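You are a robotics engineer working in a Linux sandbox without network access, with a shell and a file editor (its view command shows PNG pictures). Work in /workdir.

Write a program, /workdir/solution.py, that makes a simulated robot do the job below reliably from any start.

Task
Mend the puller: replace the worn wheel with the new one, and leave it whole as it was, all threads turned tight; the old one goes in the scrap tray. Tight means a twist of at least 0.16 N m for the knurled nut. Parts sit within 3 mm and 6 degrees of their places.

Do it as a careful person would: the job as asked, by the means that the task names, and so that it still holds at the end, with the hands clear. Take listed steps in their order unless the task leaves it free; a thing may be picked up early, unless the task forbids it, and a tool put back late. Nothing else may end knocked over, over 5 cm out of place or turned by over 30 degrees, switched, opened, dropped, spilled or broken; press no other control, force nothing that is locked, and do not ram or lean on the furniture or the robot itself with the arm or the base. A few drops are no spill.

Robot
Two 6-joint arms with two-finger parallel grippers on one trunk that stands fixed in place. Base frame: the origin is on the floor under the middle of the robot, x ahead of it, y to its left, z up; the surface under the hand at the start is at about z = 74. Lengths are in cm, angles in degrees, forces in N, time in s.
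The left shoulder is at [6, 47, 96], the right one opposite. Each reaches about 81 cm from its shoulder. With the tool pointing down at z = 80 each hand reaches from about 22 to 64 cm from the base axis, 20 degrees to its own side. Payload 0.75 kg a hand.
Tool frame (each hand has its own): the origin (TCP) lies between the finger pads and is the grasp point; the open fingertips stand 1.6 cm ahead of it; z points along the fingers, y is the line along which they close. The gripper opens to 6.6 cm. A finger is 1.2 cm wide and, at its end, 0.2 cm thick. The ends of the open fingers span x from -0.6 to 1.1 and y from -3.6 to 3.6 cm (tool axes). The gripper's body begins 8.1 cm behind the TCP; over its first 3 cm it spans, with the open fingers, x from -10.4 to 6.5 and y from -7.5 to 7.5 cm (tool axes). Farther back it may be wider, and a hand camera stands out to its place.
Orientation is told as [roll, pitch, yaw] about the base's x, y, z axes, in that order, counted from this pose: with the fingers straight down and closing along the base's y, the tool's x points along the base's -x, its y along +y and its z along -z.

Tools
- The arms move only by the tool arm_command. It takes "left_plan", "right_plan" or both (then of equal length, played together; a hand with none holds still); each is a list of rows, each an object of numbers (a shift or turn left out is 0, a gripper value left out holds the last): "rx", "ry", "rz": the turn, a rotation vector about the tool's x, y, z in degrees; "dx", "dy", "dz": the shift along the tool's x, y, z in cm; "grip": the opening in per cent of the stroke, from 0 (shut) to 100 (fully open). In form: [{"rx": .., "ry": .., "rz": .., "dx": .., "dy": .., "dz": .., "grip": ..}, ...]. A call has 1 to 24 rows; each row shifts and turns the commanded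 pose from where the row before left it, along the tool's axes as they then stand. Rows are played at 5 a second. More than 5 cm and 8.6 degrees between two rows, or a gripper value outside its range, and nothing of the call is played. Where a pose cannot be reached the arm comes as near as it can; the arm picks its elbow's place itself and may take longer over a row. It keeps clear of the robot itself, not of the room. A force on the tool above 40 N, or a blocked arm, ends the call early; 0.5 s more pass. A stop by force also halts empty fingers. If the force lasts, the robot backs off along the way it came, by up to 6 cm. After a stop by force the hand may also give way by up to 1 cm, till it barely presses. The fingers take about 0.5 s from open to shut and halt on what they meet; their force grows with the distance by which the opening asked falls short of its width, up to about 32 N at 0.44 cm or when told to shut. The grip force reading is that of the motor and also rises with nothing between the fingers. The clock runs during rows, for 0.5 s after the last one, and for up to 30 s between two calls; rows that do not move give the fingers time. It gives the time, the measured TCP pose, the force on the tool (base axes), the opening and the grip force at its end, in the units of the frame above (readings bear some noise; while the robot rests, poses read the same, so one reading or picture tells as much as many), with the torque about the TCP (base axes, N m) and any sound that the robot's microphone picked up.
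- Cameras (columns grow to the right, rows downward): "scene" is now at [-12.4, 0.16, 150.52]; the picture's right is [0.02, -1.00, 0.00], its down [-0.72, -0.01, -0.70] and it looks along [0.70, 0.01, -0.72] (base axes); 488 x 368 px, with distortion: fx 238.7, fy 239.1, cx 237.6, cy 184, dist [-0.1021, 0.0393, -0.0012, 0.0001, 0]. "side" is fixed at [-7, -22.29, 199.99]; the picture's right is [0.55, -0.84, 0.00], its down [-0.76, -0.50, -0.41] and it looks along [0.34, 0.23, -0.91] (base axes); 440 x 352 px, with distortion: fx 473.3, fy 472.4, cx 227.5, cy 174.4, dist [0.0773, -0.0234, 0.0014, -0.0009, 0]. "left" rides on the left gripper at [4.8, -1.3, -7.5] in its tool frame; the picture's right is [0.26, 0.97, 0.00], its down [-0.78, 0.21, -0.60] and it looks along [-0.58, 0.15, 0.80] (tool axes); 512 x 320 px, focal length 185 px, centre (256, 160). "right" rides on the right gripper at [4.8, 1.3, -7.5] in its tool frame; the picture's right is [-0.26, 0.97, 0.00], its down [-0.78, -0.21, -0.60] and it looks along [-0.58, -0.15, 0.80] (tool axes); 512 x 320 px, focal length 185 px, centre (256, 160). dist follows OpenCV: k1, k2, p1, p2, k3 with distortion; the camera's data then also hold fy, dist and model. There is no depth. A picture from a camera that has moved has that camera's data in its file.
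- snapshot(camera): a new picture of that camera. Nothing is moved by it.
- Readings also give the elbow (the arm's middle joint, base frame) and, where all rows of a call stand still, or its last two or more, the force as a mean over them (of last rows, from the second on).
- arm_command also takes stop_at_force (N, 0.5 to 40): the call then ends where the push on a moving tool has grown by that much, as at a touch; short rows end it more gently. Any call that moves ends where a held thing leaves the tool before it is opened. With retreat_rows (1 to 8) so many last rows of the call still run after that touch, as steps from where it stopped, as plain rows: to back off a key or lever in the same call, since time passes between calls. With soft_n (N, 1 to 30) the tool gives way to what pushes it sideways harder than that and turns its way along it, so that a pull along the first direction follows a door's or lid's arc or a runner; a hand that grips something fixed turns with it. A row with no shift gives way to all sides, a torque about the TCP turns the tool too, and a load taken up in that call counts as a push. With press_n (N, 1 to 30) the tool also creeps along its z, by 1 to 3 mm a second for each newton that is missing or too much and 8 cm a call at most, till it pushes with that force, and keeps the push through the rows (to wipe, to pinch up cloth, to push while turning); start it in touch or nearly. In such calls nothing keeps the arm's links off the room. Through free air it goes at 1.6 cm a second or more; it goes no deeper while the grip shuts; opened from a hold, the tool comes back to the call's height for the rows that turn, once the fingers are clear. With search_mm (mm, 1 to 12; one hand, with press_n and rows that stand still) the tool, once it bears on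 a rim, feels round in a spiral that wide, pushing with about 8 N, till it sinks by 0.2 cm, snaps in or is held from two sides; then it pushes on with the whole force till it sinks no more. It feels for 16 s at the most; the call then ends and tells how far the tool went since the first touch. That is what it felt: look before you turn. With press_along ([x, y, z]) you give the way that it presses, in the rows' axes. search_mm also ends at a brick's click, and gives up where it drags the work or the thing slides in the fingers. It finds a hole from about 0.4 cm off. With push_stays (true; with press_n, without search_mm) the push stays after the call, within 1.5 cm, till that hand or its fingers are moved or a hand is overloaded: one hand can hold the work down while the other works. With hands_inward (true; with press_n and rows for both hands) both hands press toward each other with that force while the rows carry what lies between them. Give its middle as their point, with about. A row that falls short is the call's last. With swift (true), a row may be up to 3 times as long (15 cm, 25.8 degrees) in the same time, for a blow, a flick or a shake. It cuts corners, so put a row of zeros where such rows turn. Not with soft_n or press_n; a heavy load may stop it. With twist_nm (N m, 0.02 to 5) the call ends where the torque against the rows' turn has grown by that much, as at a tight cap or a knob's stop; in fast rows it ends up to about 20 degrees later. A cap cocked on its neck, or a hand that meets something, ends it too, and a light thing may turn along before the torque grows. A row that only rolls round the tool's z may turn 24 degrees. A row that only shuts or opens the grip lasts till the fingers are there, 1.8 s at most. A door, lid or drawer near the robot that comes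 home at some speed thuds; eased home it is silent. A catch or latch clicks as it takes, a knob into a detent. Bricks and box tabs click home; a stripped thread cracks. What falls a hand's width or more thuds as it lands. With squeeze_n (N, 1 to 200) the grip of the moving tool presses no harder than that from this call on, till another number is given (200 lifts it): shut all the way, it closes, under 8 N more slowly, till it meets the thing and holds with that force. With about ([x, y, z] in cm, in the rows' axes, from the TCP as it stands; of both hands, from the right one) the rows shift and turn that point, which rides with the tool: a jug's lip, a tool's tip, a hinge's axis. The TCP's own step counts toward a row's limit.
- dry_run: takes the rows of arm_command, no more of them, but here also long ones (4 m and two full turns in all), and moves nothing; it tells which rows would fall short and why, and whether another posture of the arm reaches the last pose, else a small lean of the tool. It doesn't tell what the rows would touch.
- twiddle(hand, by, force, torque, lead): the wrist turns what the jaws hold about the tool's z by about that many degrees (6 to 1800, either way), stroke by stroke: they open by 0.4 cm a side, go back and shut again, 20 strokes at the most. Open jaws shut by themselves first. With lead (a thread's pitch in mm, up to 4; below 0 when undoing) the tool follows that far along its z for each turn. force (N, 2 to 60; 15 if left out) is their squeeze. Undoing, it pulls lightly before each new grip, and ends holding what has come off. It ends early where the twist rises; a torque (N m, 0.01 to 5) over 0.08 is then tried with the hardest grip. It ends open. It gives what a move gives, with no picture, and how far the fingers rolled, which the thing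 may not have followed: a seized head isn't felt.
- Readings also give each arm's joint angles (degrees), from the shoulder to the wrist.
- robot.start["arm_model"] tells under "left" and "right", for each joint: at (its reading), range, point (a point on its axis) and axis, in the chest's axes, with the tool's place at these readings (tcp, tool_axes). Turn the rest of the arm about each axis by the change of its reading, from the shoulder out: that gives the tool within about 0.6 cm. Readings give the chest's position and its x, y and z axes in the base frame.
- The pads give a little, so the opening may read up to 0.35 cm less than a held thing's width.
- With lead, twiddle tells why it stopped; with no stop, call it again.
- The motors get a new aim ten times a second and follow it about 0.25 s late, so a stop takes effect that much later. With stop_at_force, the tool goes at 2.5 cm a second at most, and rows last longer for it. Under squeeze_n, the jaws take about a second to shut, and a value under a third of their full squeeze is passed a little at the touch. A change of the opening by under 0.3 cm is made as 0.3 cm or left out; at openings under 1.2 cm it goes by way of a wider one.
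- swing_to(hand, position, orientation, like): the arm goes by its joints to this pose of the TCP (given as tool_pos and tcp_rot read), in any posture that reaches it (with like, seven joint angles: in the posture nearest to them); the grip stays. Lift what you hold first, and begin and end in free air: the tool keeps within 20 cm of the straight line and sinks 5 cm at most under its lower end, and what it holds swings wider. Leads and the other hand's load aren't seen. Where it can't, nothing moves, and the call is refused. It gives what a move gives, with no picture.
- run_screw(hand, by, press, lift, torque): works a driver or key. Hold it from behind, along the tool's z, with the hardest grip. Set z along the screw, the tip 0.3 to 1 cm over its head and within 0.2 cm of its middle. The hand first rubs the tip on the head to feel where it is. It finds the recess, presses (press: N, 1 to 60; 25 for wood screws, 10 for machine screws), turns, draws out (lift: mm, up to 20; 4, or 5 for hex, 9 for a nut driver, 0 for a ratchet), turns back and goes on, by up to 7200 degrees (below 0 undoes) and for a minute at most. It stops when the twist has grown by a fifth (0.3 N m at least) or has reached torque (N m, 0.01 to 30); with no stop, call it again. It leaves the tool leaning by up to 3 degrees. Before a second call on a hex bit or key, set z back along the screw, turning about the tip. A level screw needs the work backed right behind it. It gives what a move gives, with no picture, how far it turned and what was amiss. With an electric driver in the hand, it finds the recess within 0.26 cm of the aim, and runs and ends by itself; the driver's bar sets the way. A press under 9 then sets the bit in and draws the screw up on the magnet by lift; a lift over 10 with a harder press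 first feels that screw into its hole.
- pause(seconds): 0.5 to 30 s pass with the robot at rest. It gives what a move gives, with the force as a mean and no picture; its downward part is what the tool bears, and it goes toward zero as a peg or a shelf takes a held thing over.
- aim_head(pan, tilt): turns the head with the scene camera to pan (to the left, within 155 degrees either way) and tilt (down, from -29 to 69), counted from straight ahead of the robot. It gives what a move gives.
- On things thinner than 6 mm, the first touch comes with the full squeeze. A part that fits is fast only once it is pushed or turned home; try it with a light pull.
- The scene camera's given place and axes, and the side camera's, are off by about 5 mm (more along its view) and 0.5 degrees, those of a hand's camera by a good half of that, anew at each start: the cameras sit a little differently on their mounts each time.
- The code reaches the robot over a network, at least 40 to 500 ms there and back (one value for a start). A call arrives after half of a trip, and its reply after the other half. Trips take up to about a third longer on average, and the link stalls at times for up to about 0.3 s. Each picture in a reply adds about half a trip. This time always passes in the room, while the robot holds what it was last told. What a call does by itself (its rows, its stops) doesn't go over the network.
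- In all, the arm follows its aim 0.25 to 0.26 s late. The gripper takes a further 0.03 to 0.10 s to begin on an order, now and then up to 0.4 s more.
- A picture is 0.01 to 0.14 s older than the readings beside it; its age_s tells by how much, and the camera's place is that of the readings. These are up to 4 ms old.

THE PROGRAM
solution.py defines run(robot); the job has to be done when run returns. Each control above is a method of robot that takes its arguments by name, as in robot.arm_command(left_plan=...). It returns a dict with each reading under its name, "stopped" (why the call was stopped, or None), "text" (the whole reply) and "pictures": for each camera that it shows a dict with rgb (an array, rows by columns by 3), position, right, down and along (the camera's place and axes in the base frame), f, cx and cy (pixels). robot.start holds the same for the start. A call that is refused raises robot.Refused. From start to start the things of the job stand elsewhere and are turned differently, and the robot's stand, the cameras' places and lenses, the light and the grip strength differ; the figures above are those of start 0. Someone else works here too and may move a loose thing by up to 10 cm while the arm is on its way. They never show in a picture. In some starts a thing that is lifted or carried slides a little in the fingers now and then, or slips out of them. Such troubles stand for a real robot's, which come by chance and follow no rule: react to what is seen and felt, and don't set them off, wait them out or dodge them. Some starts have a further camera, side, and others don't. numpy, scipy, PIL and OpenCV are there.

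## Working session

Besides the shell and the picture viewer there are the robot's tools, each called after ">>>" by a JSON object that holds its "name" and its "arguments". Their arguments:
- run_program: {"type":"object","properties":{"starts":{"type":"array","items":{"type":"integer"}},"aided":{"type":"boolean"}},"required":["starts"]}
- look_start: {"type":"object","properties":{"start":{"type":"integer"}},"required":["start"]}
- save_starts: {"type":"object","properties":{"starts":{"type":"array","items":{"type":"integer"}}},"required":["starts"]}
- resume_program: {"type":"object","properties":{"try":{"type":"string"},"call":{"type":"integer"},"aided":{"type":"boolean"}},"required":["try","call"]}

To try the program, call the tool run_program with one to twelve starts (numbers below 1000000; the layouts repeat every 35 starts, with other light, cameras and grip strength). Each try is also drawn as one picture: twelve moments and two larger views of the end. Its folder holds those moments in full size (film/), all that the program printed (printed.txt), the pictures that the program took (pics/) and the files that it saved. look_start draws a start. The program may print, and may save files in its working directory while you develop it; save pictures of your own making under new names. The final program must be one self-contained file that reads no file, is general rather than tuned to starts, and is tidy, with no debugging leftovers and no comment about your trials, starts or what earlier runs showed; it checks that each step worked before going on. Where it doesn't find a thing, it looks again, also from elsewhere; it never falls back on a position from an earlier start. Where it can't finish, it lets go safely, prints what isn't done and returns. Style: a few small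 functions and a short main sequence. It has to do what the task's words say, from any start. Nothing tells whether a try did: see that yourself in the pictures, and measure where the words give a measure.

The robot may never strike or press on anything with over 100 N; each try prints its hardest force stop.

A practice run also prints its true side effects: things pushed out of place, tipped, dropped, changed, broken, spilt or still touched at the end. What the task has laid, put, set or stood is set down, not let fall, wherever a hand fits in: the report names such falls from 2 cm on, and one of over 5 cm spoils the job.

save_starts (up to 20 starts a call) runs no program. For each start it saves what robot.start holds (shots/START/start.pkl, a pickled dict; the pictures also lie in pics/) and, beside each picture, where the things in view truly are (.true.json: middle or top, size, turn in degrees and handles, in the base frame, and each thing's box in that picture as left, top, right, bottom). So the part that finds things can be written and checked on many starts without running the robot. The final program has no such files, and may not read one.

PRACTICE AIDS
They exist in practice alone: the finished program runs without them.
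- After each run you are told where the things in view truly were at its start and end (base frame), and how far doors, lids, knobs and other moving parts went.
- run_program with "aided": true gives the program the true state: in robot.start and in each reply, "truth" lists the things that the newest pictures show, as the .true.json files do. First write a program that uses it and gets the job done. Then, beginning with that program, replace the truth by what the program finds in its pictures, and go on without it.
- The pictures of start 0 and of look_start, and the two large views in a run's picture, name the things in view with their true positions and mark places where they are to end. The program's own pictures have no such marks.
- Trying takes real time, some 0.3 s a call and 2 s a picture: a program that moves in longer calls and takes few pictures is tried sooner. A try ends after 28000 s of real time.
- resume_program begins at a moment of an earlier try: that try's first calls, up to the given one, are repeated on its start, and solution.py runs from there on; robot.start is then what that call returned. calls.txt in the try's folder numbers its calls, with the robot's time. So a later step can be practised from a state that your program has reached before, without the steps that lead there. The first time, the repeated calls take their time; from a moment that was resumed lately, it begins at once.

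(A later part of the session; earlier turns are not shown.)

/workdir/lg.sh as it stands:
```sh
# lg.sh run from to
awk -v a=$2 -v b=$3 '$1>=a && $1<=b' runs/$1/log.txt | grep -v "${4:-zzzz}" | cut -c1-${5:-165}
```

>>> {"name": "run_program", "arguments": {"starts": [57,58,59,60,61,62,63,64], "aided": true}}

```text
start 57: the program ran to its end; ended at 545 s after 311 calls; force stops 0; side effects: none; picture: runs/042_start57/film.png
truly, at the start (base frame, cm): wheel middle [38.5, 14.3, 75.1], turned -72.0 degrees; wheel middle [38.5, 0.5, 83.1], turned -90.0 degrees; toothed pulley middle [38.5, 0.5, 85.2], turned -90.0 degrees; knurled nut middle [38.5, 0.5, 87.3], turned -90.0 degrees; worn wheel middle [38.5, 0.5, 78.5], turned -90.0 degrees; scrap tray top [39.5, -14.7, 74.4], turned -90.0 degrees; binding thread cone middle [28.5, -29.2, 82.4], turned -40.0 degrees; binding thread cone middle [41.0, -29.2, 82.4], turned 10.0 degrees; scrap tray middle [39.5, -14.7, 75.5], turned -90.0 degrees; binding thread cone middle [53.5, -29.2, 82.4], turned -90.0 degrees; puller leaflet middle [60.8, -1.4, 87.3], turned -90.0 degrees; square post middle [50.0, -39.7, 86.6], turned -90.0 degrees; square post middle [56.0, -39.7, 86.6], turned -90.0 degrees; post holder middle [53.0, -39.7, 75.6], turned 0.0 degrees
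truly, at the end (base frame, cm): wheel middle [38.5, 0.5, 78.5], turned -7.0 degrees; spacer sleeve middle [38.5, 0.5, 80.8], turned -89.0 degrees; wheel middle [38.5, 0.5, 83.1], turned -119.0 degrees; toothed pulley middle [38.5, 0.5, 85.2], turned -84.0 degrees; knurled nut middle [38.5, 0.5, 87.4], turned 157.0 degrees; worn wheel middle [40.2, -14.8, 75.5], turned -179.0 degrees; scrap tray top [39.7, -14.5, 74.4], turned -90.0 degrees; binding thread cone middle [28.5, -29.2, 82.4], turned -40.0 degrees; binding thread cone middle [41.0, -29.2, 82.4], turned 10.0 degrees; square post middle [50.0, -39.7, 86.6], turned -90.0 degrees; square post middle [56.0, -39.7, 86.6], turned -90.0 degrees; binding thread cone middle [53.5, -29.2, 82.4], turned -90.0 degrees; scrap tray middle [39.7, -14.5, 75.5], turned -90.0 degrees; thread guide bar middle [27.0, -58.2, 75.8], turned -90.0 degrees; post holder middle [53.0, -39.7, 75.6], turned 0.0 degrees; bar rest middle [27.0, -58.2, 74.7], turned -90.0 degrees
truly, parts that move: door lever turns from 0 (shut) to 40 (open) degrees: -0 at the start, -0 to -0 on the way, -0 at the end
The puller is mended and the worn wheel lies in the scrap tray.

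start 58: the program ran to its end; ended at 561 s after 310 calls; force stops 0; side effects: none; picture: runs/042_start58/film.png
truly, at the start (base frame, cm): wheel middle [44.8, 16.4, 75.1], turned 56.0 degrees; spacer sleeve middle [38.5, 0.5, 80.8], turned -90.0 degrees; wheel middle [38.5, 0.5, 83.1], turned -90.0 degrees; toothed pulley middle [38.5, 0.5, 85.2], turned -90.0 degrees; knurled nut middle [38.5, 0.5, 87.3], turned -90.0 degrees; worn wheel middle [38.5, 0.5, 78.5], turned -90.0 degrees; scrap tray top [39.5, -14.7, 74.4], turned -90.0 degrees; binding thread cone middle [28.5, -29.2, 82.4], turned -40.0 degrees; binding thread cone middle [41.0, -29.2, 82.4], turned 10.0 degrees; scrap tray middle [39.5, -14.7, 75.5], turned -90.0 degrees; binding thread cone middle [53.5, -29.2, 82.4], turned -90.0 degrees; square post middle [50.0, -39.7, 86.6], turned -90.0 degrees; puller leaflet middle [65.0, 0.5, 87.3], turned -91.0 degrees; square post middle [56.0, -39.7, 86.6], turned -90.0 degrees; post holder middle [53.0, -39.7, 75.6], turned 0.0 degrees
truly, at the end (base frame, cm): wheel middle [38.5, 0.5, 78.5], turned -36.0 degrees; spacer sleeve middle [38.5, 0.5, 80.8], turned -105.0 degrees; wheel middle [38.5, 0.5, 83.1], turned -89.0 degrees; toothed pulley middle [38.5, 0.5, 85.2], turned -75.0 degrees; knurled nut middle [38.5, 0.5, 87.4], turned 20.0 degrees; worn wheel middle [40.3, -14.4, 75.5], turned -111.0 degrees; scrap tray top [39.5, -14.7, 74.4], turned -90.0 degrees; binding thread cone middle [28.5, -29.2, 82.4], turned -40.0 degrees; binding thread cone middle [41.0, -29.2, 82.4], turned 10.0 degrees; square post middle [50.0, -39.7, 86.6], turned -90.0 degrees; square post middle [56.0, -39.7, 86.6], turned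 -90.0 degrees; binding thread cone middle [53.5, -29.2, 82.4], turned -90.0 degrees; scrap tray middle [39.5, -14.7, 75.5], turned -90.0 degrees; thread guide bar middle [27.0, -58.2, 75.8], turned -90.0 degrees; bar rest middle [27.0, -58.2, 74.7], turned -90.0 degrees; post holder middle [53.0, -39.7, 75.6], turned 0.0 degrees
truly, parts that move: door lever turns from 0 (shut) to 40 (open) degrees: -0 at the start, -0 to -0 on the way, -0 at the end
The puller is mended and the worn wheel lies in the scrap tray.

start 59: the program ran to its end; ended at 566 s after 331 calls; force stops 0; side effects: none; picture: runs/042_start59/film.png
truly, at the start (base frame, cm): wheel middle [37.0, 15.5, 75.1], turned 128.0 degrees; wheel middle [38.5, 0.5, 83.1], turned -90.0 degrees; toothed pulley middle [38.5, 0.5, 85.2], turned -90.0 degrees; knurled nut middle [38.5, 0.5, 87.3], turned -90.0 degrees; worn wheel middle [38.5, 0.5, 78.5], turned -90.0 degrees; scrap tray top [39.5, -14.7, 74.4], turned -90.0 degrees; binding thread cone middle [28.5, -29.2, 82.4], turned -40.0 degrees; binding thread cone middle [41.0, -29.2, 82.4], turned 10.0 degrees; scrap tray middle [39.5, -14.7, 75.5], turned -90.0 degrees; binding thread cone middle [53.5, -29.2, 82.4], turned -90.0 degrees; square post middle [50.0, -39.7, 86.6], turned -90.0 degrees; puller leaflet middle [63.5, 0.9, 87.3], turned -97.0 degrees; square post middle [56.0, -39.7, 86.6], turned -90.0 degrees; post holder middle [53.0, -39.7, 75.6], turned 0.0 degrees
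truly, at the end (base frame, cm): wheel middle [38.5, 0.5, 78.5], turned 150.0 degrees; spacer sleeve middle [38.5, 0.5, 80.8], turned -95.0 degrees; wheel middle [38.5, 0.5, 83.1], turned -115.0 degrees; toothed pulley middle [38.5, 0.5, 85.2], turned -96.0 degrees; knurled nut middle [38.5, 0.5, 87.4], turned 40.0 degrees; worn wheel middle [39.9, -14.6, 75.5], turned -109.0 degrees; scrap tray top [39.6, -14.6, 74.4], turned -90.0 degrees; binding thread cone middle [28.5, -29.2, 82.4], turned -40.0 degrees; binding thread cone middle [41.0, -29.2, 82.4], turned 10.0 degrees; square post middle [50.0, -39.7, 86.6], turned -90.0 degrees; square post middle [56.0, -39.7, 86.6], turned -90.0 degrees; binding thread cone middle [53.5, -29.2, 82.4], turned -90.0 degrees; scrap tray middle [39.6, -14.6, 75.5], turned -90.0 degrees; thread guide bar middle [27.0, -58.2, 75.8], turned -90.0 degrees; post holder middle [53.0, -39.7, 75.6], turned 0.0 degrees; bar rest middle [27.0, -58.2, 74.7], turned -90.0 degrees
truly, parts that move: door lever turns from 0 (shut) to 40 (open) degrees: -0 at the start, -0 to -0 on the way, -0 at the end
Setback: the nut did not catch the thread.
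The puller is mended and the worn wheel lies in the scrap tray.

start 60: the program ran to its end; ended at 486 s after 294 calls; force stops 0; side effects: none; picture: runs/042_start60/film.png
truly, at the start (base frame, cm): wheel middle [34.4, 26.3, 75.1], turned -133.0 degrees; wheel middle [38.5, 10.5, 83.1], turned -90.0 degrees; toothed pulley middle [38.5, 10.5, 85.2], turned -90.0 degrees; knurled nut middle [38.5, 10.5, 87.3], turned -90.0 degrees; worn wheel middle [38.5, 10.5, 78.5], turned -90.0 degrees; scrap tray top [39.5, -4.7, 74.4], turned -90.0 degrees; binding thread cone middle [28.5, -19.2, 82.4], turned -40.0 degrees; binding thread cone middle [41.0, -19.2, 82.4], turned 10.0 degrees; scrap tray middle [39.5, -4.7, 75.5], turned -90.0 degrees; binding thread cone middle [53.5, -19.2, 82.4], turned -90.0 degrees; square post middle [50.0, -29.7, 86.6], turned -90.0 degrees; square post middle [56.0, -29.7, 86.6], turned -90.0 degrees; puller leaflet middle [65.8, 10.2, 87.3], turned -86.0 degrees; post holder middle [53.0, -29.7, 75.6], turned 0.0 degrees
truly, at the end (base frame, cm): wheel middle [38.5, 10.5, 78.5], turned 109.0 degrees; spacer sleeve middle [38.5, 10.5, 80.8], turned -60.0 degrees; wheel middle [38.5, 10.5, 83.1], turned -100.0 degrees; toothed pulley middle [38.5, 10.5, 85.2], turned -75.0 degrees; knurled nut middle [38.5, 10.5, 87.4], turned -162.0 degrees; worn wheel middle [39.5, -4.2, 75.5], turned -12.0 degrees; scrap tray top [39.4, -4.3, 74.4], turned -89.0 degrees; binding thread cone middle [28.5, -19.2, 82.4], turned -40.0 degrees; square post middle [50.0, -29.7, 86.6], turned -90.0 degrees; binding thread cone middle [41.0, -19.2, 82.4], turned 10.0 degrees; thread guide bar middle [27.0, -48.2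, 75.8], turned -90.0 degrees; square post middle [56.0, -29.7, 86.6], turned -90.0 degrees; bar rest middle [27.0, -48.2, 74.7], turned -90.0 degrees; thread stand foot middle [40.0, -48.2, 79.7], turned -90.0 degrees; binding thread cone middle [53.5, -19.2, 82.4], turned -90.0 degrees; cone holder middle [52.0, -39.2, 75.7], turned -90.0 degrees
The puller is mended and the worn wheel lies in the scrap tray.

start 61: the program ran to its end; ended at 628 s after 314 calls; force stops 0; side effects: none; picture: runs/042_start61/film.png
truly, at the start (base frame, cm): wheel middle [48.1, 6.8, 75.1], turned -104.0 degrees; spacer sleeve middle [38.5, 0.5, 80.8], turned -90.0 degrees; wheel middle [38.5, 0.5, 83.1], turned -90.0 degrees; toothed pulley middle [38.5, 0.5, 85.2], turned -90.0 degrees; knurled nut middle [38.5, 0.5, 87.3], turned -90.0 degrees; worn wheel middle [38.5, 0.5, 78.5], turned -90.0 degrees; scrap tray top [39.5, -14.7, 74.4], turned -90.0 degrees; binding thread cone middle [28.5, -29.2, 82.4], turned -40.0 degrees; binding thread cone middle [41.0, -29.2, 82.4], turned 10.0 degrees; scrap tray middle [39.5, -14.7, 75.5], turned -90.0 degrees; binding thread cone middle [53.5, -29.2, 82.4], turned -90.0 degrees; square post middle [50.0, -39.7, 86.6], turned -90.0 degrees
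truly, at the end (base frame, cm): wheel middle [38.5, 0.5, 78.5], turned -135.0 degrees; spacer sleeve middle [38.5, 0.5, 80.8], turned -157.0 degrees; wheel middle [38.5, 0.5, 83.1], turned -104.0 degrees; toothed pulley middle [38.5, 0.5, 85.2], turned -75.0 degrees; knurled nut middle [38.5, 0.5, 87.4], turned 60.0 degrees; worn wheel middle [39.5, -14.9, 75.5], turned -179.0 degrees; scrap tray top [39.6, -14.6, 74.4], turned -90.0 degrees; binding thread cone middle [28.5, -29.2, 82.4], turned -40.0 degrees; binding thread cone middle [41.0, -29.2, 82.4], turned 10.0 degrees; square post middle [50.0, -39.7, 86.6], turned -90.0 degrees; square post middle [56.0, -39.7, 86.6], turned -90.0 degrees; binding thread cone middle [53.5, -29.2, 82.4], turned -90.0 degrees; scrap tray middle [39.6, -14.6, 75.5], turned -90.0 degrees; thread guide bar middle [27.0, -58.2, 75.8], turned -90.0 degrees; bar rest middle [27.0, -58.2, 74.7], turned -90.0 degrees
The puller is mended and the worn wheel lies in the scrap tray.

start 62: the program ran to its end; ended at 35 s after 17 calls; force stops 0; side effects: none; picture: runs/042_start62/film.png
truly, at the start (base frame, cm): wheel middle [43.8, 5.1, 75.1], turned 149.0 degrees; wheel middle [48.5, -9.5, 83.1], turned -90.0 degrees; toothed pulley middle [48.5, -9.5, 85.2], turned -90.0 degrees; knurled nut middle [48.5, -9.5, 87.3], turned -90.0 degrees; worn wheel middle [48.5, -9.5, 78.5], turned -90.0 degrees; scrap tray top [49.5, -24.7, 74.4], turned -90.0 degrees; binding thread cone middle [38.5, -39.2, 82.4], turned -40.0 degrees; binding thread cone middle [51.0, -39.2, 82.4], turned 10.0 degrees; scrap tray middle [49.5, -24.7, 75.5], turned -90.0 degrees; binding thread cone middle [63.5, -39.2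, 82.4], turned -90.0 degrees; square post middle [60.0, -49.7, 86.6], turned -90.0 degrees
truly, at the end (base frame, cm): wheel middle [43.8, 5.1, 75.1], turned 149.0 degrees; spacer sleeve middle [48.5, -9.5, 80.8], turned -90.0 degrees; wheel middle [48.5, -9.5, 83.1], turned -90.0 degrees; toothed pulley middle [48.5, -9.5, 85.2], turned -90.0 degrees; knurled nut middle [48.5, -9.5, 87.3], turned -90.0 degrees; worn wheel middle [48.5, -9.5, 78.5], turned -90.0 degrees; scrap tray top [49.5, -24.7, 74.4], turned -90.0 degrees; binding thread cone middle [38.5, -39.2, 82.4], turned -40.0 degrees; binding thread cone middle [51.0, -39.2, 82.4], turned 10.0 degrees; scrap tray middle [49.5, -24.7, 75.5], turned -90.0 degrees; square post middle [60.0, -49.7, 86.6], turned -90.0 degrees
Stopped: the right hand does not see the puller. Not done: remove the nut, remove the pulley, remove the wheel, remove the sleeve, remove the worn wheel, install the new wheel, install the sleeve, install the wheel, install the pulley, install the nut

start 63: the program ran to its end; ended at 571 s after 296 calls; force stops 0; side effects: none; picture: runs/042_start63/film.png
truly, at the start (base frame, cm): wheel middle [34.4, 16.7, 75.1], turned -165.0 degrees; spacer sleeve middle [38.5, 5.5, 80.8], turned -90.0 degrees; wheel middle [38.5, 5.5, 83.1], turned -90.0 degrees; toothed pulley middle [38.5, 5.5, 85.2], turned -90.0 degrees; knurled nut middle [38.5, 5.5, 87.3], turned -90.0 degrees; worn wheel middle [38.5, 5.5, 78.5], turned -90.0 degrees; scrap tray top [39.5, -9.7, 74.4], turned -90.0 degrees; binding thread cone middle [28.5, -24.2, 82.4], turned -40.0 degrees; binding thread cone middle [41.0, -24.2, 82.4], turned 10.0 degrees; scrap tray middle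 [39.5, -9.7, 75.5], turned -90.0 degrees; binding thread cone middle [53.5, -24.2, 82.4], turned -90.0 degrees; square post middle [50.0, -34.7, 86.6], turned -90.0 degrees; puller leaflet middle [58.4, 5.3, 87.3], turned -90.0 degrees; square post middle [56.0, -34.7, 86.6], turned -90.0 degrees; post holder middle [53.0, -34.7, 75.6], turned 0.0 degrees
truly, at the end (base frame, cm): wheel middle [38.5, 5.5, 78.5], turned 97.0 degrees; spacer sleeve middle [38.5, 5.5, 80.8], turned -85.0 degrees; wheel middle [38.5, 5.5, 83.1], turned -89.0 degrees; toothed pulley middle [38.5, 5.5, 85.2], turned -110.0 degrees; knurled nut middle [38.5, 5.5, 87.3], turned 149.0 degrees; worn wheel middle [39.7, -8.8, 75.5], turned -15.0 degrees; scrap tray top [39.3, -9.2, 74.4], turned -89.0 degrees; binding thread cone middle [28.5, -24.2, 82.4], turned -40.0 degrees; binding thread cone middle [41.0, -24.2, 82.4], turned 10.0 degrees; square post middle [50.0, -34.7, 86.6], turned -90.0 degrees; square post middle [56.0, -34.7, 86.6], turned -90.0 degrees; binding thread cone middle [53.5, -24.2, 82.4], turned -90.0 degrees; thread guide bar middle [27.0, -53.2, 75.8], turned -90.0 degrees; bar rest middle [27.0, -53.2, 74.7], turned -90.0 degrees; thread stand foot middle [40.0, -53.2, 79.7], turned -90.0 degrees; post holder middle [53.0, -34.7, 75.6], turned 0.0 degrees
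The puller is mended and the worn wheel lies in the scrap tray.

start 64: the program ran to its end; ended at 530 s after 333 calls; force stops 0; side effects: none; picture: runs/042_start64/film.png
truly, at the start (base frame, cm): wheel middle [31.8, 12.9, 75.1], turned -32.0 degrees; wheel middle [38.5, 0.5, 83.1], turned -90.0 degrees; toothed pulley middle [38.5, 0.5, 85.2], turned -90.0 degrees; knurled nut middle [38.5, 0.5, 87.3], turned -90.0 degrees; worn wheel middle [38.5, 0.5, 78.5], turned -90.0 degrees; scrap tray top [39.5, -14.7, 74.4], turned -90.0 degrees; binding thread cone middle [28.5, -29.2, 82.4], turned -40.0 degrees; binding thread cone middle [41.0, -29.2, 82.4], turned 10.0 degrees; scrap tray middle [39.5, -14.7, 75.5], turned -90.0 degrees; binding thread cone middle [53.5, -29.2, 82.4], turned -90.0 degrees; puller leaflet middle [61.1, -0.9, 87.3], turned -83.0 degrees; square post middle [50.0, -39.7, 86.6], turned -90.0 degrees; square post middle [56.0, -39.7, 86.6], turned -90.0 degrees
truly, at the end (base frame, cm): wheel middle [38.5, 0.5, 78.5], turned -43.0 degrees; spacer sleeve middle [38.5, 0.5, 80.8], turned -88.0 degrees; wheel middle [38.5, 0.5, 83.1], turned -90.0 degrees; toothed pulley middle [38.5, 0.5, 85.2], turned -80.0 degrees; knurled nut middle [38.5, 0.5, 87.4], turned 115.0 degrees; worn wheel middle [39.8, -14.5, 75.5], turned -112.0 degrees; scrap tray top [39.7, -14.6, 74.4], turned -90.0 degrees; binding thread cone middle [28.5, -29.2, 82.4], turned -40.0 degrees; binding thread cone middle [41.0, -29.2, 82.4], turned 10.0 degrees; square post middle [50.0, -39.7, 86.6], turned -90.0 degrees; square post middle [56.0, -39.7, 86.6], turned -90.0 degrees; binding thread cone middle [53.5, -29.2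, 82.4], turned -90.0 degrees; scrap tray middle [39.7, -14.6, 75.5], turned -90.0 degrees; thread guide bar middle [27.0, -58.2, 75.8], turned -90.0 degrees; post holder middle [53.0, -39.7, 75.6], turned 0.0 degrees; bar rest middle [27.0, -58.2, 74.7], turned -90.0 degrees
truly, parts that move: door lever turns from 0 (shut) to 40 (open) degrees: -0 at the start, -0 to -0 on the way, -0 at the end
Setback: the sleeve slipped out of the fingers.
The puller is mended and the worn wheel lies in the scrap tray.
```

```bash
cd /workdir; python3 sm2.py 042
```

```text
## 042_start57 t 545 F18 tw ['0.36'] 
## 042_start58 t 561 F22 tw ['0.3'] 
## 042_start59 t 566 F18 tw ['0.3'] 271 start_nut: the nut did not catch the thread. | 276 TILT knurled nut [-3.7 -5.3 20. ] tilt 14 yaw 159.0
## 042_start60 t 486 F19 tw ['0.37'] 
## 042_start61 t 627 F22 tw ['0.31'] 
## 042_start62 t 35 F8 tw [] 14 : Stopped: the right hand does not see the puller. Not done: r
## 042_start63 t 571 F15 tw ['0.37'] 
## 042_start64 t 530 F20 tw ['0.33'] 181 put_on: the sleeve slipped out of the fingers.
```

```bash
cd /workdir; sh lg.sh 042_start62 0 20 "TRUE" 150; for r in runs/03[02]_* runs/042_*; do grep -h "fit3" $r/log.txt | awk '{printf "%s ", $5}'; echo -n "| "; done
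```

```text
  1    0    match 0.83 [47. -9. 74.]
  1    0    match 0.91 [47.25 -8.88 74.  ]
  1    0    match 0.78 [ 48.29 -24.07  74.  ]
  1    0    match 0.81 [ 48.2 -24.   74. ]
  1    0    match 0.84 [42.89  5.33 74.  ]
  1    0 survey True [47.29 -9.07 74.  ] {'new wheel': array([42.89,  5.33, 74.  ])} [ 48.2 -24.   74. ]
  1    0    plan nut -> (8.56,right,0,0,[35.29 -9.07 74.  ],[35.29 -9.07 76.32])
  2    7    l move [-19.29  42.07  36.  ] miss [-0.14  0.27  0.06] 0.9 F [ 2.4 -2.7  2.8] w 6.59
  3   10    r move [-4.53 -4.17 22.54] miss [-0.24 -0.07 -0.19] 0.2 F [-4.  -4.8 -0.2] w 6.59
  4   10    fit3 share 0.71 [0.44 0.   0.09]
  5   14    r move [-1.49 -6.75 22.2 ] miss [ 0.1   0.1  -0.08] 0.2 F [-6.3 -3.9 -1.5] w 6.59
  6   14    fit3 share 0.63 [ 0.45 -0.01  0.08]
  7   18    r move [-6.85 -0.91 22.2 ] miss [ 0.23 -0.06  0.12] 0.2 F [-4.3 -5.1 -1.4] w 6.59
  8   18    fit3 share 0.73 [ 0.42  0.01 -0.1 ]
  9   22    r move [-4.35 -6.85 21.54] miss [-0.02  0.11 -0.17] 0.5 F [ 6.5  5.1 -0.8] w 6.59
 10   22    fit3 share 0.74 [ 0.4   0.   -0.08]
 11   26    r move [-7.2  -3.76 21.54] miss [-0.03 -0.14  0.14] 0.4 F [-2.6 -3.4 -0.6] w 6.59
 12   26    fit3 share 0.73 [ 0.44 -0.    0.1 ]
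 13   28    r move [-7.15 -6.57 20.45] miss [-0.07  0.07 -0.08] 0.4 F [ 4.5  4.3 -0.4] w 6.59
 14   28    fit3 share 0.71 [ 0.45 -0.01  0.09]
 14   28 PRINT Stopped: the right hand does not see the puller. Not done: remove the nut, remove the pulley, remove the wheel, remove the sleeve, remo
 15   30    grip 100 6.59 0.0
 16   32    r move [-8.24 -7.43 23.05] miss [-0.16 -0.14 -0.25] 0.7 F [ 2.   1.2 -2.5] w 6.59
 17   35    r move [-19.29 -23.93  36.  ] miss [ 0.13 -0.2   0.09] 1.5 F [ 0.4  1.  -2.5] w 6.59
0.97 1.00 | 0.90 0.95 | 0.97 0.90 | 0.76 1.00 0.97 | 0.92 | 0.95 0.95 | 0.68 0.92 | 0.92 0.95 | 0.94 0.98 | 0.90 0.71 0.73 0.98 | 0.95 | 0.95 0.85 | 0.97 0.81 | 0.92 0.87 | 0.95 0.87 | 0.97 | 0.68 0.94 0.98 | 0.68 0.98 1.00 | 0.92 0.90 | 0.92 | 0.71 0.92 0.87 | 0.71 0.63 0.73 0.74 0.73 0.71 | 0.97 | 0.73 0.81 0.92 | 
```

```bash
cd /workdir; wc -l dev/main.py; grep -n "def \|^class " dev/main.py
```

```text
1278 dev/main.py
68:class Setback(Exception):
72:class Stuck(Exception):
78:def turn(degrees):
82:def rotvec(T):
86:def axes_of(columns):
90:def tool_axes(roll_pitch_yaw):
94:def frame(place=(0, 0, 0), axes=np.eye(3)):
100:def apply(T, points):
104:def nudged(T, x):
108:def raised(T, by):
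112:def backed(T, by):
116:def rolled(T, by):
120:def way(A, B):
125:def ring(radius, z, n=12):
130:def square(half, z, n=5):
136:def grid(centre, reach, step):
142:def outline(name, margin=0.0):
147:def middle(name, pose):
151:def postures(name, foot, on_side):
161:class Picture:
162:    def __init__(self, data):
179:    def project(self, points):
192:    def sample(image, uv):
196:    def pick(image, uv):
200:    def shows(self, uv):
203:    def hide(self, points):
208:    def has(self, colours, points):
215:    def share(self, colours, points):
220:def match(picture, swatches, places, yaws=(0,)):
240:def part_swatches(name, on_side):
249:def segment(a, b, n, change=ANY, trim=0.06):
255:def circle(z, radius, change=ANY):
260:def flanks(z0, z1, radius, eye):
266:def in_sight(edges, eye, cylinders, slack=0.03):
279:def part_edges(name, eye, z=0.0):
288:def plate_edges(eye):
299:def puller_edges(stack, eye):
307:def finger_edges(width):
317:def finger_hulls(width):
326:def traced(picture, T, edges):
333:def contrast(gradient, changes):
339:def coarse_offsets(picture, T, edges, reach):
352:def fine_offsets(picture, T, edges, reach):
366:def fit(picture, placed, model, doubt, search=0, x=0):
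390:def fit_puller(picture, placed, stack, doubt, search):
392:    def plate(eye):
404:def fit_part(picture, name, pose, spreads, reach):
406:    def placed(x):
414:def fit_resting(picture, name, pose):
425:class Arm:
431:    def __init__(self, robot, side):
451:    def forward(self, q):
460:    def solve(self, goal, q):
469:    def note(self, reply):
470:        def read(what):
475:    def roll_angle(self, q):
479:    def pose(self, change=0):
483:    def aimed(self, place, lean=0, swing=0):
488:    def span(self, pose):
491:    def within_reach(self, pose):
497:    def send(self, rows, **options):
510:    def move(self, *goals, step=2.5, **options):
534:    def go(self, *goals, **options):
538:    def settle(self, goal):
545:    def travel(self, goal):
552:    def rest(self):
557:    def grip(self, opening, squeeze=FIRM):
560:    def roll_to(self, angle, step=23.0, **options):
566:    def push(self, force, rows, roll=0):
571:    def snapshot(self):
576:    def look(self):
590:    def find_camera(self):
592:        def placed(x):
599:    def sight(self, bench, search=8):
615:class Bench:
618:    def __init__(self, robot):
627:    def snapshot(self):
630:    def views(self):
636:    def survey(self, picture):
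658:    def spot_tray(picture, near, reach):
663:    def spot_part(self, picture, name, near, reach, rejected=(), on_side=False):
671:    def chart(self, picture):
691:    def in_tray(self, place):
694:    def ground(self, place):
699:    def seat(self, level):
702:    def columns(self, but, shaft):
716:def grasp_pose(arm, foot, lean, swing):
722:def strain(arm, pose, columns):
740:def best_grasp(arm, bench, name, feet, lean):
753:def nut_hand(bench):
759:def plan(bench, name, source, targets, hands, limit=500):
771:def parking(bench, name):
787:def viewpoints(arm, place):
794:def call_up(arm, bench):
813:def stand_off(pose):
818:def carrying(arm, foot, planned):
824:def height_on_shaft(picture, bench, name, seat, above=0.0, least=0.5):
830:def check_seated(arm, bench):
840:def locate(arm, bench, name, reach):
854:def close_on(arm, name, pose, squeeze=FIRM):
862:def let_go(arm):
867:def reach_stack(arm, bench, grasp):
877:def slide(arm, bench, planned, z, lag):
886:def take_off(arm, bench, name, lean, swing):
899:def seize(arm, bench, name, pose, grasp):
907:def release(arm, bench):
916:def pick_up(arm, bench, name, lean, swing):
917:    def grasp():
927:def lay_down(arm, bench, foot, planned):
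945:def line_up(arm, bench, planned):
947:    def at(z):
961:def put_on(arm, bench, planned):
975:def nut_follows(arm, by):
990:def regrip_nut(arm, bench, lean, height, roll):
998:def unscrew(arm, bench, lean):
1014:def start_nut(arm, bench, planned):
1025:def twist_tight(arm):
1036:def tighten(arm, bench, lean):
1052:def hands_for(bench, name):
1057:def fetch(bench, name, targets, hands, limit=500):
1073:def set_aside(bench, name, spots, hands):
1080:def remove(bench, name):
1088:def shift(bench, name, seat):
1098:def install(bench, name):
1118:def on_shaft(arm, bench, name):
1132:def discern(picture, bench, name, near, reach, rejected):
1149:def glance(arm, bench, name, view, near, reach, rejected=()):
1157:def search(bench, name):
1175:def ways_to_turn(bench, name, pose):
1190:def turn_up(bench, name, pose):
1208:def recover(bench, name):
1236:def persist(step, name, bench):
1248:def withdraw(bench):
1262:def run(robot):
```

```bash
cd /workdir; sed -n 1,420p dev/main.py
```

```text
"""Mend the puller: take its stack apart, scrap the worn wheel, rebuild it with the new one, tighten the nut.

Lengths are in cm and angles in degrees. Poses are 4 x 4 matrices in the base frame.
"""
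from collections import namedtuple

import cv2
import numpy as np
from numpy.linalg import inv, norm
from scipy import ndimage
from scipy.spatial.transform import Rotation

# ---------------------------------------------------------------- the things and the hand

TABLE = 74.0
UP = np.array([0.0, 0.0, 1.0])
DOWN = np.diag([-1.0, 1.0, -1.0])

# Colours, as ranges of log(red / green), log(blue / green) and log(green) counted from the bench's wood.
WOOD_TONE = (0.2, -0.32, 5.08)
COLOURS = {
    'wood': ((-0.09, 0.11), (-0.13, 0.11), (-0.55, 0.3)),
    'plate': ((-0.5, -0.17), (0.28, 0.7), (-1.1, -0.1)),
    'yellow': ((-0.3, -0.03), (-2.0, -0.12), (0.0, 1.0)),
    'red': ((0.5, 1.6), (-0.05, 0.5), (-2.0, -0.3)),
    'orange': ((0.08, 0.9), (-2.0, -0.1), (-0.9, 0.3)),
    'brown': ((0.08, 0.4), (-0.3, 0.12), (-1.4, -0.15)),
    'brass': ((-0.15, 0.3), (-1.5, -0.14), (-1.2, 0.5)),
    'steel': ((-0.3, 0.0), (0.08, 0.45), (-0.9, 0.8)),
    'graphite': ((-0.25, 0.08), (0.02, 0.4), (-2.2, -0.4)),
    'dark': ((-1.0, 1.0), (-1.0, 1.0), (-3.0, -0.5)),
    'black': ((-0.4, 0.5), (-0.3, 0.5), (-3.0, -1.0)),
}
# Changes of RGB across an edge whose two sides are known.
ONTO_PLATE, ONTO_LABEL, ONTO_HUB, ANY = (-90, -48, 13), (145, 118, -58), (0, 90, 160), (0, 0, 0)

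# body and collars: (from, to, radius); rings: (height, radius, change); face: (radius, colour) on the top.
Shape = namedtuple('Shape', 'height body rings face collars', defaults=[()])
HUB_RINGS = [(2.2, 1.87, ONTO_HUB), (2.25, 1.15, ANY)]
WHEEL = Shape(2.2, (0.12, 2.1, 2.77), HUB_RINGS, [(2.35, 'orange'), (1.5, 'steel'), (0.4, 'dark')])
SHAPES = {
    'new wheel': WHEEL,
    'wheel': WHEEL,
    'worn wheel': Shape(2.2, (0.1, 2.06, 2.74), HUB_RINGS, [(2.35, 'brown'), (1.5, 'steel'), (0.4, 'dark')]),
    'sleeve': Shape(2.4, (0.14, 2.31, 1.57), [(2.4, 1.14, ANY)], [(1.35, 'brass'), (0.5, 'dark')]),
    'pulley': Shape(2.1, (0.1, 2.08, 2.21), [], [(1.85, 'graphite'), (1.35, 'graphite'), (0.4, 'dark')]),
    'nut': Shape(2.0, (0.68, 1.95, 1.81), [(2.0, 0.61, ANY), (0, 0.61, ANY)],
                 [(1.4, 'steel'), (1.0, 'steel'), (0.2, 'dark')], [(0, 0.68, 1.4)]),
}
SEATS = [3.4, 5.6, 8.0, 10.2, 12.3]
SHAFT = [(0.8, 1.0, 3.28), (1.0, 3.4, 2.0), (3.4, 11.91, 0.98), (11.91, 13.8, 0.6)]
TIP, THREAD_START, PITCH = 14.05, 13.4, 0.175
TRAY_FLOOR = 0.4
TRAVEL = TABLE + 19.5

STROKE, REACH = 6.59, 59.6
GENTLE, FIRM = 9, 200
SWEEP, TIGHT = 310, 0.3
PAD, WRIST = np.array([0.0, 0.0, 1.0]), np.array([0.0, 0.0, -20.0])
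# The hand as balls (x, y, z, radius) in the tool frame, with the room that it sweeps when it is drawn back.
HAND = np.array([(x, s * y, z, r) for s in (-1, 1) for x, y, z, r in (
    (0.2, 3.6, 1.2, 0.6), (0, 4.3, -1.2, 1.4), (0, 5, -4.5, 2.6), (0, 5, -9.5, 3.6), (0, 5, -14, 3.2), (0, 5, -18, 3))]
    + [(0, 0, -9.5, 3.6), (-7.5, 0, -11.5, 3.8), (4.8, 0, -8.5, 2.3), (4.8, 0, -15, 2.3), (0, 0, -20, 4.5)])
# The robot's own stand, with the room that the arms keep round it.
STAND = np.array([(x, y, TABLE + z) for x, z in ((13.5, 14), (14.5, 6), (16.5, 2.5)) for y in range(-60, 61, 2)])


class Setback(Exception):
    """A step went wrong, and may be tried again."""


class Stuck(Exception):
    """The job cannot go on."""


# ---------------------------------------------------------------- geometry

def turn(degrees):
    return Rotation.from_rotvec(np.asarray(degrees, float), degrees=True).as_matrix()


def rotvec(T):
    return Rotation.from_matrix(T[:3, :3]).as_rotvec(degrees=True)


def axes_of(columns):
    return Rotation.from_matrix(np.array(columns, float).T).as_matrix()


def tool_axes(roll_pitch_yaw):
    return Rotation.from_euler('xyz', roll_pitch_yaw, degrees=True).as_matrix() @ DOWN


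def frame(place=(0, 0, 0), axes=np.eye(3)):
    T = np.eye(4)
    T[:3, :3], T[:3, 3] = axes, place
    return T


def apply(T, points):
    return np.asarray(points, float) @ T[:3, :3].T + T[:3, 3]


def nudged(T, x):
    return T @ frame(x[:3], turn(x[3:6]))


def raised(T, by):
    return frame(by * UP) @ T


def backed(T, by):
    return T @ frame(-by * UP)


def rolled(T, by):
    return T @ frame(axes=turn(by * UP))


def way(A, B):
    """The shift and the turn from pose A to pose B, in base axes."""
    return np.r_[B[:3, 3] - A[:3, 3], rotvec(B @ inv(A))]


def ring(radius, z, n=12):
    a = np.arange(n) * 2 * np.pi / n
    return np.c_[radius * np.cos(a), radius * np.sin(a), np.full(n, z)]


def square(half, z, n=5):
    s = np.linspace(-half, half, n, endpoint=False)
    side = np.c_[s, np.full(n, -half), np.full(n, z)]
    return np.vstack([side @ turn(a * UP).T for a in (0, 90, 180, 270)])


def grid(centre, reach, step):
    s = np.arange(-reach, reach + step / 2, step)
    x, y = np.meshgrid(s, s, indexing='ij')
    return np.stack([x, y, 0 * x], -1) + centre


def outline(name, margin=0.0):
    shape = SHAPES[name]
    return np.vstack([ring(radius + margin, z, 24) for *ends, radius in (shape.body, *shape.collars) for z in ends])


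def middle(name, pose):
    return apply(pose, np.mean(SHAPES[name].body[:2]) * UP)


def postures(name, foot, on_side):
    """The poses in which a part can rest on a point, on its side or on a face; only the nut's two faces differ."""
    if on_side:
        lying = frame(SHAPES[name].body[2] * UP, turn((0, -90, 0))) @ frame(-middle(name, frame()))
        return [rolled(frame(foot), a) @ lying for a in range(0, 360, 20)]
    return [frame(foot)] + [frame(foot + SHAPES[name].height * UP, DOWN)] * (name == 'nut')


# ---------------------------------------------------------------- pictures

class Picture:
    def __init__(self, data):
        self.rgb = np.asarray(data['rgb'], np.float32)
        self.pose = frame(data['position'], axes_of([data['right'], data['down'], data['along']]))
        self.focus = np.array([data['f'], data.get('fy', data['f'])])
        self.centre = np.array([data['cx'], data['cy']]) - 0.5
        self.dist = data.get('dist')
        self.hidden = np.ones(self.rgb.shape[:2], np.uint8)
        self.hidden[2:-2, 2:-2] = 0
        red, green, blue = np.log(self.rgb + 12).transpose(2, 0, 1)
        tones, wood = np.dstack([red - green, blue - green, green]), WOOD_TONE
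        uv = self.project(apply(inv(self.pose), grid((42, 0, TABLE), 32, 0.5)[28:100]))
        samples = self.pick(tones, uv[self.shows(uv)])
        for width in (1.8, 1.4, 1, 1):
            near = samples[(abs(samples - wood) < width * np.array([0.08, 0.07, 0.4])).all(-1)]
            wood = np.median(near, 0) if len(near) > 100 else wood
        self.tones = tones - wood

    def project(self, points):
        """The pixels of points given in the camera's frame."""
        xy = points[..., :2] / np.maximum(points[..., 2:], 0.3)
        if self.dist is not None:
            k1, k2, p1, p2, k3 = self.dist
            x, y = np.clip(xy[..., 0], -2, 2), np.clip(xy[..., 1], -2, 2)
            r2 = x * x + y * y
            k = 1 + k1 * r2 + k2 * r2 ** 2 + k3 * r2 ** 3
            xy = np.stack([x * k + 2 * p1 * x * y + p2 * (r2 + 2 * x * x),
                           y * k + p1 * (r2 + 2 * y * y) + 2 * p2 * x * y], -1)
        return self.centre + self.focus * xy

    @staticmethod
    def sample(image, uv):
        return cv2.remap(image, uv.astype(np.float32), None, cv2.INTER_LINEAR, borderMode=cv2.BORDER_REPLICATE)

    @staticmethod
    def pick(image, uv):
        x, y = np.moveaxis(np.clip(np.rint(uv), 0, (image.shape[1] - 1, image.shape[0] - 1)).astype(int), -1, 0)
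        return image[y, x]

    def shows(self, uv):
        return self.pick(self.hidden, uv) == 0

    def hide(self, points):
        hull = cv2.convexHull(np.rint(np.clip(self.project(points), -3000, 3000)).astype(np.int32))
        cv2.fillConvexPoly(self.hidden, hull, 1)
        cv2.polylines(self.hidden, [hull], True, 1, 4)

    def has(self, colours, points):
        """For points in the base frame: where the picture shows one of these colours, and where it shows anything."""
        uv = self.project(apply(inv(self.pose), points))
        low, high = np.array([COLOURS[name] for name in colours.split()]).transpose(2, 0, 1)
        tones, seen = self.pick(self.tones, uv)[..., None, :], self.shows(uv)
        return ((tones > low) & (tones < high)).all(-1).any(-1) & seen, seen

    def share(self, colours, points):
        hits, seen = self.has(colours, points)
        return (hits.mean(-1) + 0.03) / (seen.mean(-1) + 0.1)


def match(picture, swatches, places, yaws=(0,)):
    """The pose, among these places and yaws, where a thing's coloured swatches fit best, and how well (0 to 1)."""
    places, best = places.reshape(-1, 1, 3), (None, -1)
    for yaw in yaws:
        axes = turn(yaw * UP)
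        shares = [picture.share(colour, places + points @ axes.T) for colour, points in swatches]
        score = np.exp(np.log(np.maximum(shares, 0.02)).mean(0))
        if score.max() > best[1]:
            near = norm(places[:, 0] - places[score.argmax(), 0], axis=1) < 1.5
            best = frame(places[near & (score > 0.93 * score.max()), 0].mean(0), axes), score.max()
    return best


PULLER_SWATCHES = [('plate', np.array([(x, y, 0.8) for x in (-3.5, -1, 1.5, 4) for y in (-5, -4.2, 4.2, 5)])),
                   ('yellow', np.array([(-4.5, y, 0.8) for y in np.linspace(-2.7, 2.7, 7)])),
                   ('wood', square(7.3, 0)), ('black', ring(0.8, 9.9, 6))]
TRAY_SWATCHES = [('red', np.vstack([square(4, TRAY_FLOOR), square(1.5, TRAY_FLOOR, 2)])),
                 ('red', square(5.3, 2.6, 8)), ('wood', square(7.2, 1.5, 8))]


def part_swatches(name, on_side):
    shape, radius = SHAPES[name], SHAPES[name].body[2]
    if on_side:
        return [(shape.face[0][1], ring(0.7, 1.6 * radius)), ('wood red plate', ring(radius + 1.5, radius))]
    return [(colour, ring(r, shape.height)) for r, colour in shape.face] + [('wood red plate', ring(radius + 1.5, 1))]


# ---------------------------------------------------------------- edge models: rows of point, direction, change

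def segment(a, b, n, change=ANY, trim=0.06):
    a, b = np.array(a, float), np.array(b, float)
    points = a + (b - a) * np.linspace(trim, 1 - trim, n)[:, None]
    return np.c_[points, np.tile((b - a) / norm(b - a), (n, 1)), np.tile(change, (n, 1))]


def circle(z, radius, change=ANY):
    points = ring(radius, z, int(20 + 10 * radius))
    return np.c_[points, np.cross(UP, points) / radius, np.tile(change, (len(points), 1))]


def flanks(z0, z1, radius, eye):
    towards, aside = np.arctan2(eye[1], eye[0]), np.arccos(radius / max(norm(eye[:2]), radius))
    feet = [radius * np.array([np.cos(a), np.sin(a), 0]) for a in (towards - aside, towards + aside)]
    return np.vstack([segment(foot + z0 * UP, foot + z1 * UP, 5, trim=0.15) for foot in feet])


def in_sight(edges, eye, cylinders, slack=0.03):
    """The edges that none of these upright cylinders hides from the eye."""
    points, ray = edges[:, :3], eye - edges[:, :3] + 1e-9
    nearest = -(points[:, :2] * ray[:, :2]).sum(1) / (ray[:, :2] ** 2).sum(1)
    hidden = np.zeros(len(points), bool)
    for z0, z1, radius in cylinders:
        ends = np.sort(np.c_[z0 + slack - points[:, 2], z1 - slack - points[:, 2]] / ray[:, 2:], axis=1)
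        low, high = np.maximum(ends[:, 0], 0), np.minimum(ends[:, 1], 1)
        closest = points[:, :2] + np.clip(nearest, low, high)[:, None] * ray[:, :2]
        hidden |= (high > low) & (norm(closest, axis=1) < radius - slack)
    return edges[~hidden]


def part_edges(name, eye, z=0.0):
    shape = SHAPES[name]
    solid = np.add([shape.body, *shape.collars], (z, z, 0))
    edges = [circle(z + height, r, change) for height, r, change in shape.rings]
    for z0, z1, radius in solid:
        edges += [circle(z0, radius), circle(z1, radius), flanks(z0, z1, radius, eye)]
    return in_sight(np.vstack(edges), eye, solid)


def plate_edges(eye):
    edges, corners = [], np.array([(-6, -6), (6, -6), (6, 6), (-6, 6)])
    for a, b in zip(corners, np.roll(corners, -1, 0)):
        z = 0 if (a + b) @ eye[:2] > 72 else 0.8
        edges.append(segment((*a, z), (*b, z), 24, ONTO_PLATE))
    label = np.array([(-5.14, -3.17, 0.8), (-3.89, -3.17, 0.8), (-3.89, 3.17, 0.8), (-5.14, 3.17, 0.8)])
    for a, b, n in zip(label, np.roll(label, -1, 0), (3, 14, 3, 14)):
        edges.append(segment(a, b, n, ONTO_LABEL, 0.8 / n))
    return np.vstack(edges)


def puller_edges(stack, eye):
    solid = SHAFT + [np.add(SHAPES[name].body, (z, z, 0)) for name, z in stack.items()]
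    edges = [circle(1.0, 3.28)] + [part_edges(name, eye, z) for name, z in stack.items()]
    if 'nut' not in stack:
        edges += [circle(11.91, 0.98), circle(TIP, 0.5), flanks(12.3, 13.8, 0.6, eye)]
    return np.vstack([in_sight(plate_edges(eye), eye, solid, -0.15), in_sight(np.vstack(edges), eye, solid)])


def finger_edges(width):
    edges = []
    for s in (-1, 1):
        near, far = (np.array([x, s * (width / 2 + 0.073), 1.82]) for x in (0.8, -0.255))
        change = np.full(3, -60.0 * s)
        edges += [segment(near + (0.436, 0.76 * s, -2), near, 12, change, 0.1), segment(near, far, 5, change, 0.2),
                  segment(far, far + (-1.208, 0.288 * s, -4), 14, change, 0.1)]
    return np.vstack(edges)


def finger_hulls(width):
    tip = ((0.8, 0.07, 1.82), (-0.26, 0.07, 1.82), (-2.2, 0.4, -5), (2, 2.2, -3.8), (2, 0.3, -5), (0, 3, -5))
    root = ((2.6, 0.8, -3.9), (2.6, 3.2, -3.9), (2.6, 3.2, -6), (-2.5, 0.4, -5), (-2.5, 0.4, -7.5), (2.6, 0.4, -6),
            (2, 0.5, -3.4))
    return [[(x, s * (width / 2 + y), z) for x, y, z in hull] for s in (-1, 1) for hull in (tip, root)]


# ---------------------------------------------------------------- fitting edge models to pictures

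def traced(picture, T, edges):
    uv = picture.project(apply(T, edges[:, :3]))
    along = picture.project(apply(T, edges[:, :3] + 0.01 * edges[:, 3:6])) - uv
    along /= np.maximum(norm(along, axis=1), 1e-9)[:, None]
    return uv, along, np.c_[along[:, 1], -along[:, 0]]


def contrast(gradient, changes):
    size = norm(changes, axis=-1)
    signed = (gradient * changes).sum(-1) / np.maximum(size, 1)
    return np.where(size > 0, np.maximum(signed, 0), norm(gradient, axis=-1))


def coarse_offsets(picture, T, edges, reach):
    """How far each edge has to go when the whole model is shifted and scaled onto the picture."""
    uv, _, across = traced(picture, T, edges)
    soft, best = cv2.GaussianBlur(picture.rgb, (0, 0), 1.5), (-1, uv)
    for scale in (0.92, 0.96, 1.0, 1.04, 1.08):
        at = uv.mean(0) + scale * (uv - uv.mean(0)) + grid(0, reach, 1.5)[..., :2].reshape(-1, 1, 2)
        gradient = (picture.sample(soft, at + 1.5 * across) - picture.sample(soft, at - 1.5 * across)) / 3
        score = (np.sqrt(np.minimum(contrast(gradient, edges[:, 6:]), 15)) * picture.shows(at)).sum(1)
        if score.max() > best[0]:
            best = score.max(), at[score.argmax()]
    return ((best[1] - uv) * across).sum(1), 0.3 * picture.shows(best[1])


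def fine_offsets(picture, T, edges, reach):
    """How far each edge lies from the nearest strong edge of the picture, and the weight of that."""
    uv, along, across = traced(picture, T, edges)
    steps = np.arange(-reach - 1.5, reach + 1.6, 0.5)
    at = uv[:, None] + across[:, None] * steps[:, None]
    profile = sum(picture.sample(picture.rgb, at + k * along[:, None]) for k in (-1, 0, 1)) / 3
    g = contrast(2 * ndimage.gaussian_filter1d(profile, 1.3, axis=1, order=1), edges[:, None, 6:])
    peak = (g[:, 1:-1] >= g[:, :-2]) & (g[:, 1:-1] > g[:, 2:]) & (abs(steps[1:-1]) <= reach)
    i, k = np.arange(len(g)), np.argmax(peak * g[:, 1:-1] * np.exp(-0.5 * (steps[1:-1] / reach) ** 2), axis=1)
    a, b, c = g[i, k], g[i, k + 1], g[i, k + 2]
    offset = np.clip(steps[k + 1] + 0.25 * (a - c) / np.minimum(a - 2 * b + c, -1e-6), -reach - 1, reach + 1)
    return offset, np.clip((b - 3) / 10, 0, 1) * peak[i, k] * picture.shows(uv)


def fit(picture, placed, model, doubt, search=0, x=0):
    """Find the correction x, of covariance doubt, with which placed(x) lays the model's edges on the picture.

    Gives x, its new covariance and the share of the edges in view that were met.
    """
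    x, hold = x + np.zeros(len(doubt)), inv(doubt)
    for reach in [0] * bool(search) + [5, 3.5, 2.5, 1.5, 1.5]:
        T = placed(x)
        edges = model(inv(T)[:3, 3])
        if len(edges) < 20:
            return x, doubt, 0.0
        uv, _, across = traced(picture, T, edges)
        offset, weight = fine_offsets(picture, T, edges, reach) if reach else coarse_offsets(picture, T, edges, search)
        moved = np.array([picture.project(apply(placed(x + 0.01 * e), edges[:, :3])) for e in np.eye(len(x))])
        J, step = ((moved - uv) * across).sum(-1).T / 0.01, np.zeros(len(x))
        for _ in range(5):
            miss = offset - J @ step
            w = weight / (1 + (miss / (0.35 * (reach or 100))) ** 2) ** 2 / 0.8 ** 2
            H = J.T @ (J * w[:, None]) + hold
            step = np.linalg.solve(H, J.T @ (w * offset) - hold @ x)
        x = x + step
    return x, inv(H), ((weight > 0.2) & (abs(miss) < 1)).sum() / max(picture.shows(uv).sum(), min(0.5 * len(uv), 70))


def fit_puller(picture, placed, stack, doubt, search):
    """As fit, for the puller; where that fits poorly, it begins again with the plate alone, from other guesses."""
    def plate(eye):
        edges = puller_edges(stack, eye)
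        return edges[edges[:, 2] < 0.9]
    best = fit(picture, placed, lambda eye: puller_edges(stack, eye), doubt, search)
    for guess in np.linspace(0, 1.2, 8)[:, None] * np.random.default_rng(0).multivariate_normal(0 * doubt[0], doubt, 8):
        if best[2] > 0.82:
            break
        x, _, _ = fit(picture, placed, plate, doubt, search + 8, guess)
        best = max(best, fit(picture, placed, lambda eye: puller_edges(stack, eye), doubt, 8, x), key=lambda f: f[2])
    return best


def fit_part(picture, name, pose, spreads, reach):
    """A part's pose in a picture, from a guess that is off by about these spreads, and the share of edges met."""
    def placed(x):
        return inv(picture.pose) @ nudged(pose, x) @ np.diag([1 + x[6] / 100] * 2 + [1, 1])
    doubt = np.diag(np.square([*spreads, 0.01, 1.5]))
    search = reach * picture.focus[0] / norm(way(picture.pose, pose)[:3])
    x, _, share = fit(picture, placed, lambda eye: part_edges(name, eye), doubt, search)
    return nudged(pose, x), share


def fit_resting(picture, name, pose):
    """As fit_part, for a part that rests on its side or on a face, flat or propped up on something."""
    if abs(pose[2, 2]) < 0.5:
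        return fit_part(picture, name, pose, (0.1, 0.5, 0.5, 10, 0.5), 1.3)
    flat, share = fit_part(picture, name, pose, (0.5, 0.5, 0.1, 0.5, 0.5), 1.3)
    propped, better = fit_part(picture, name, raised(pose, 0.3), (0.5, 0.5, 0.3, 12, 12), 1.3)
    return (propped, better - 0.1) if better - 0.1 > share else (flat, share)
```

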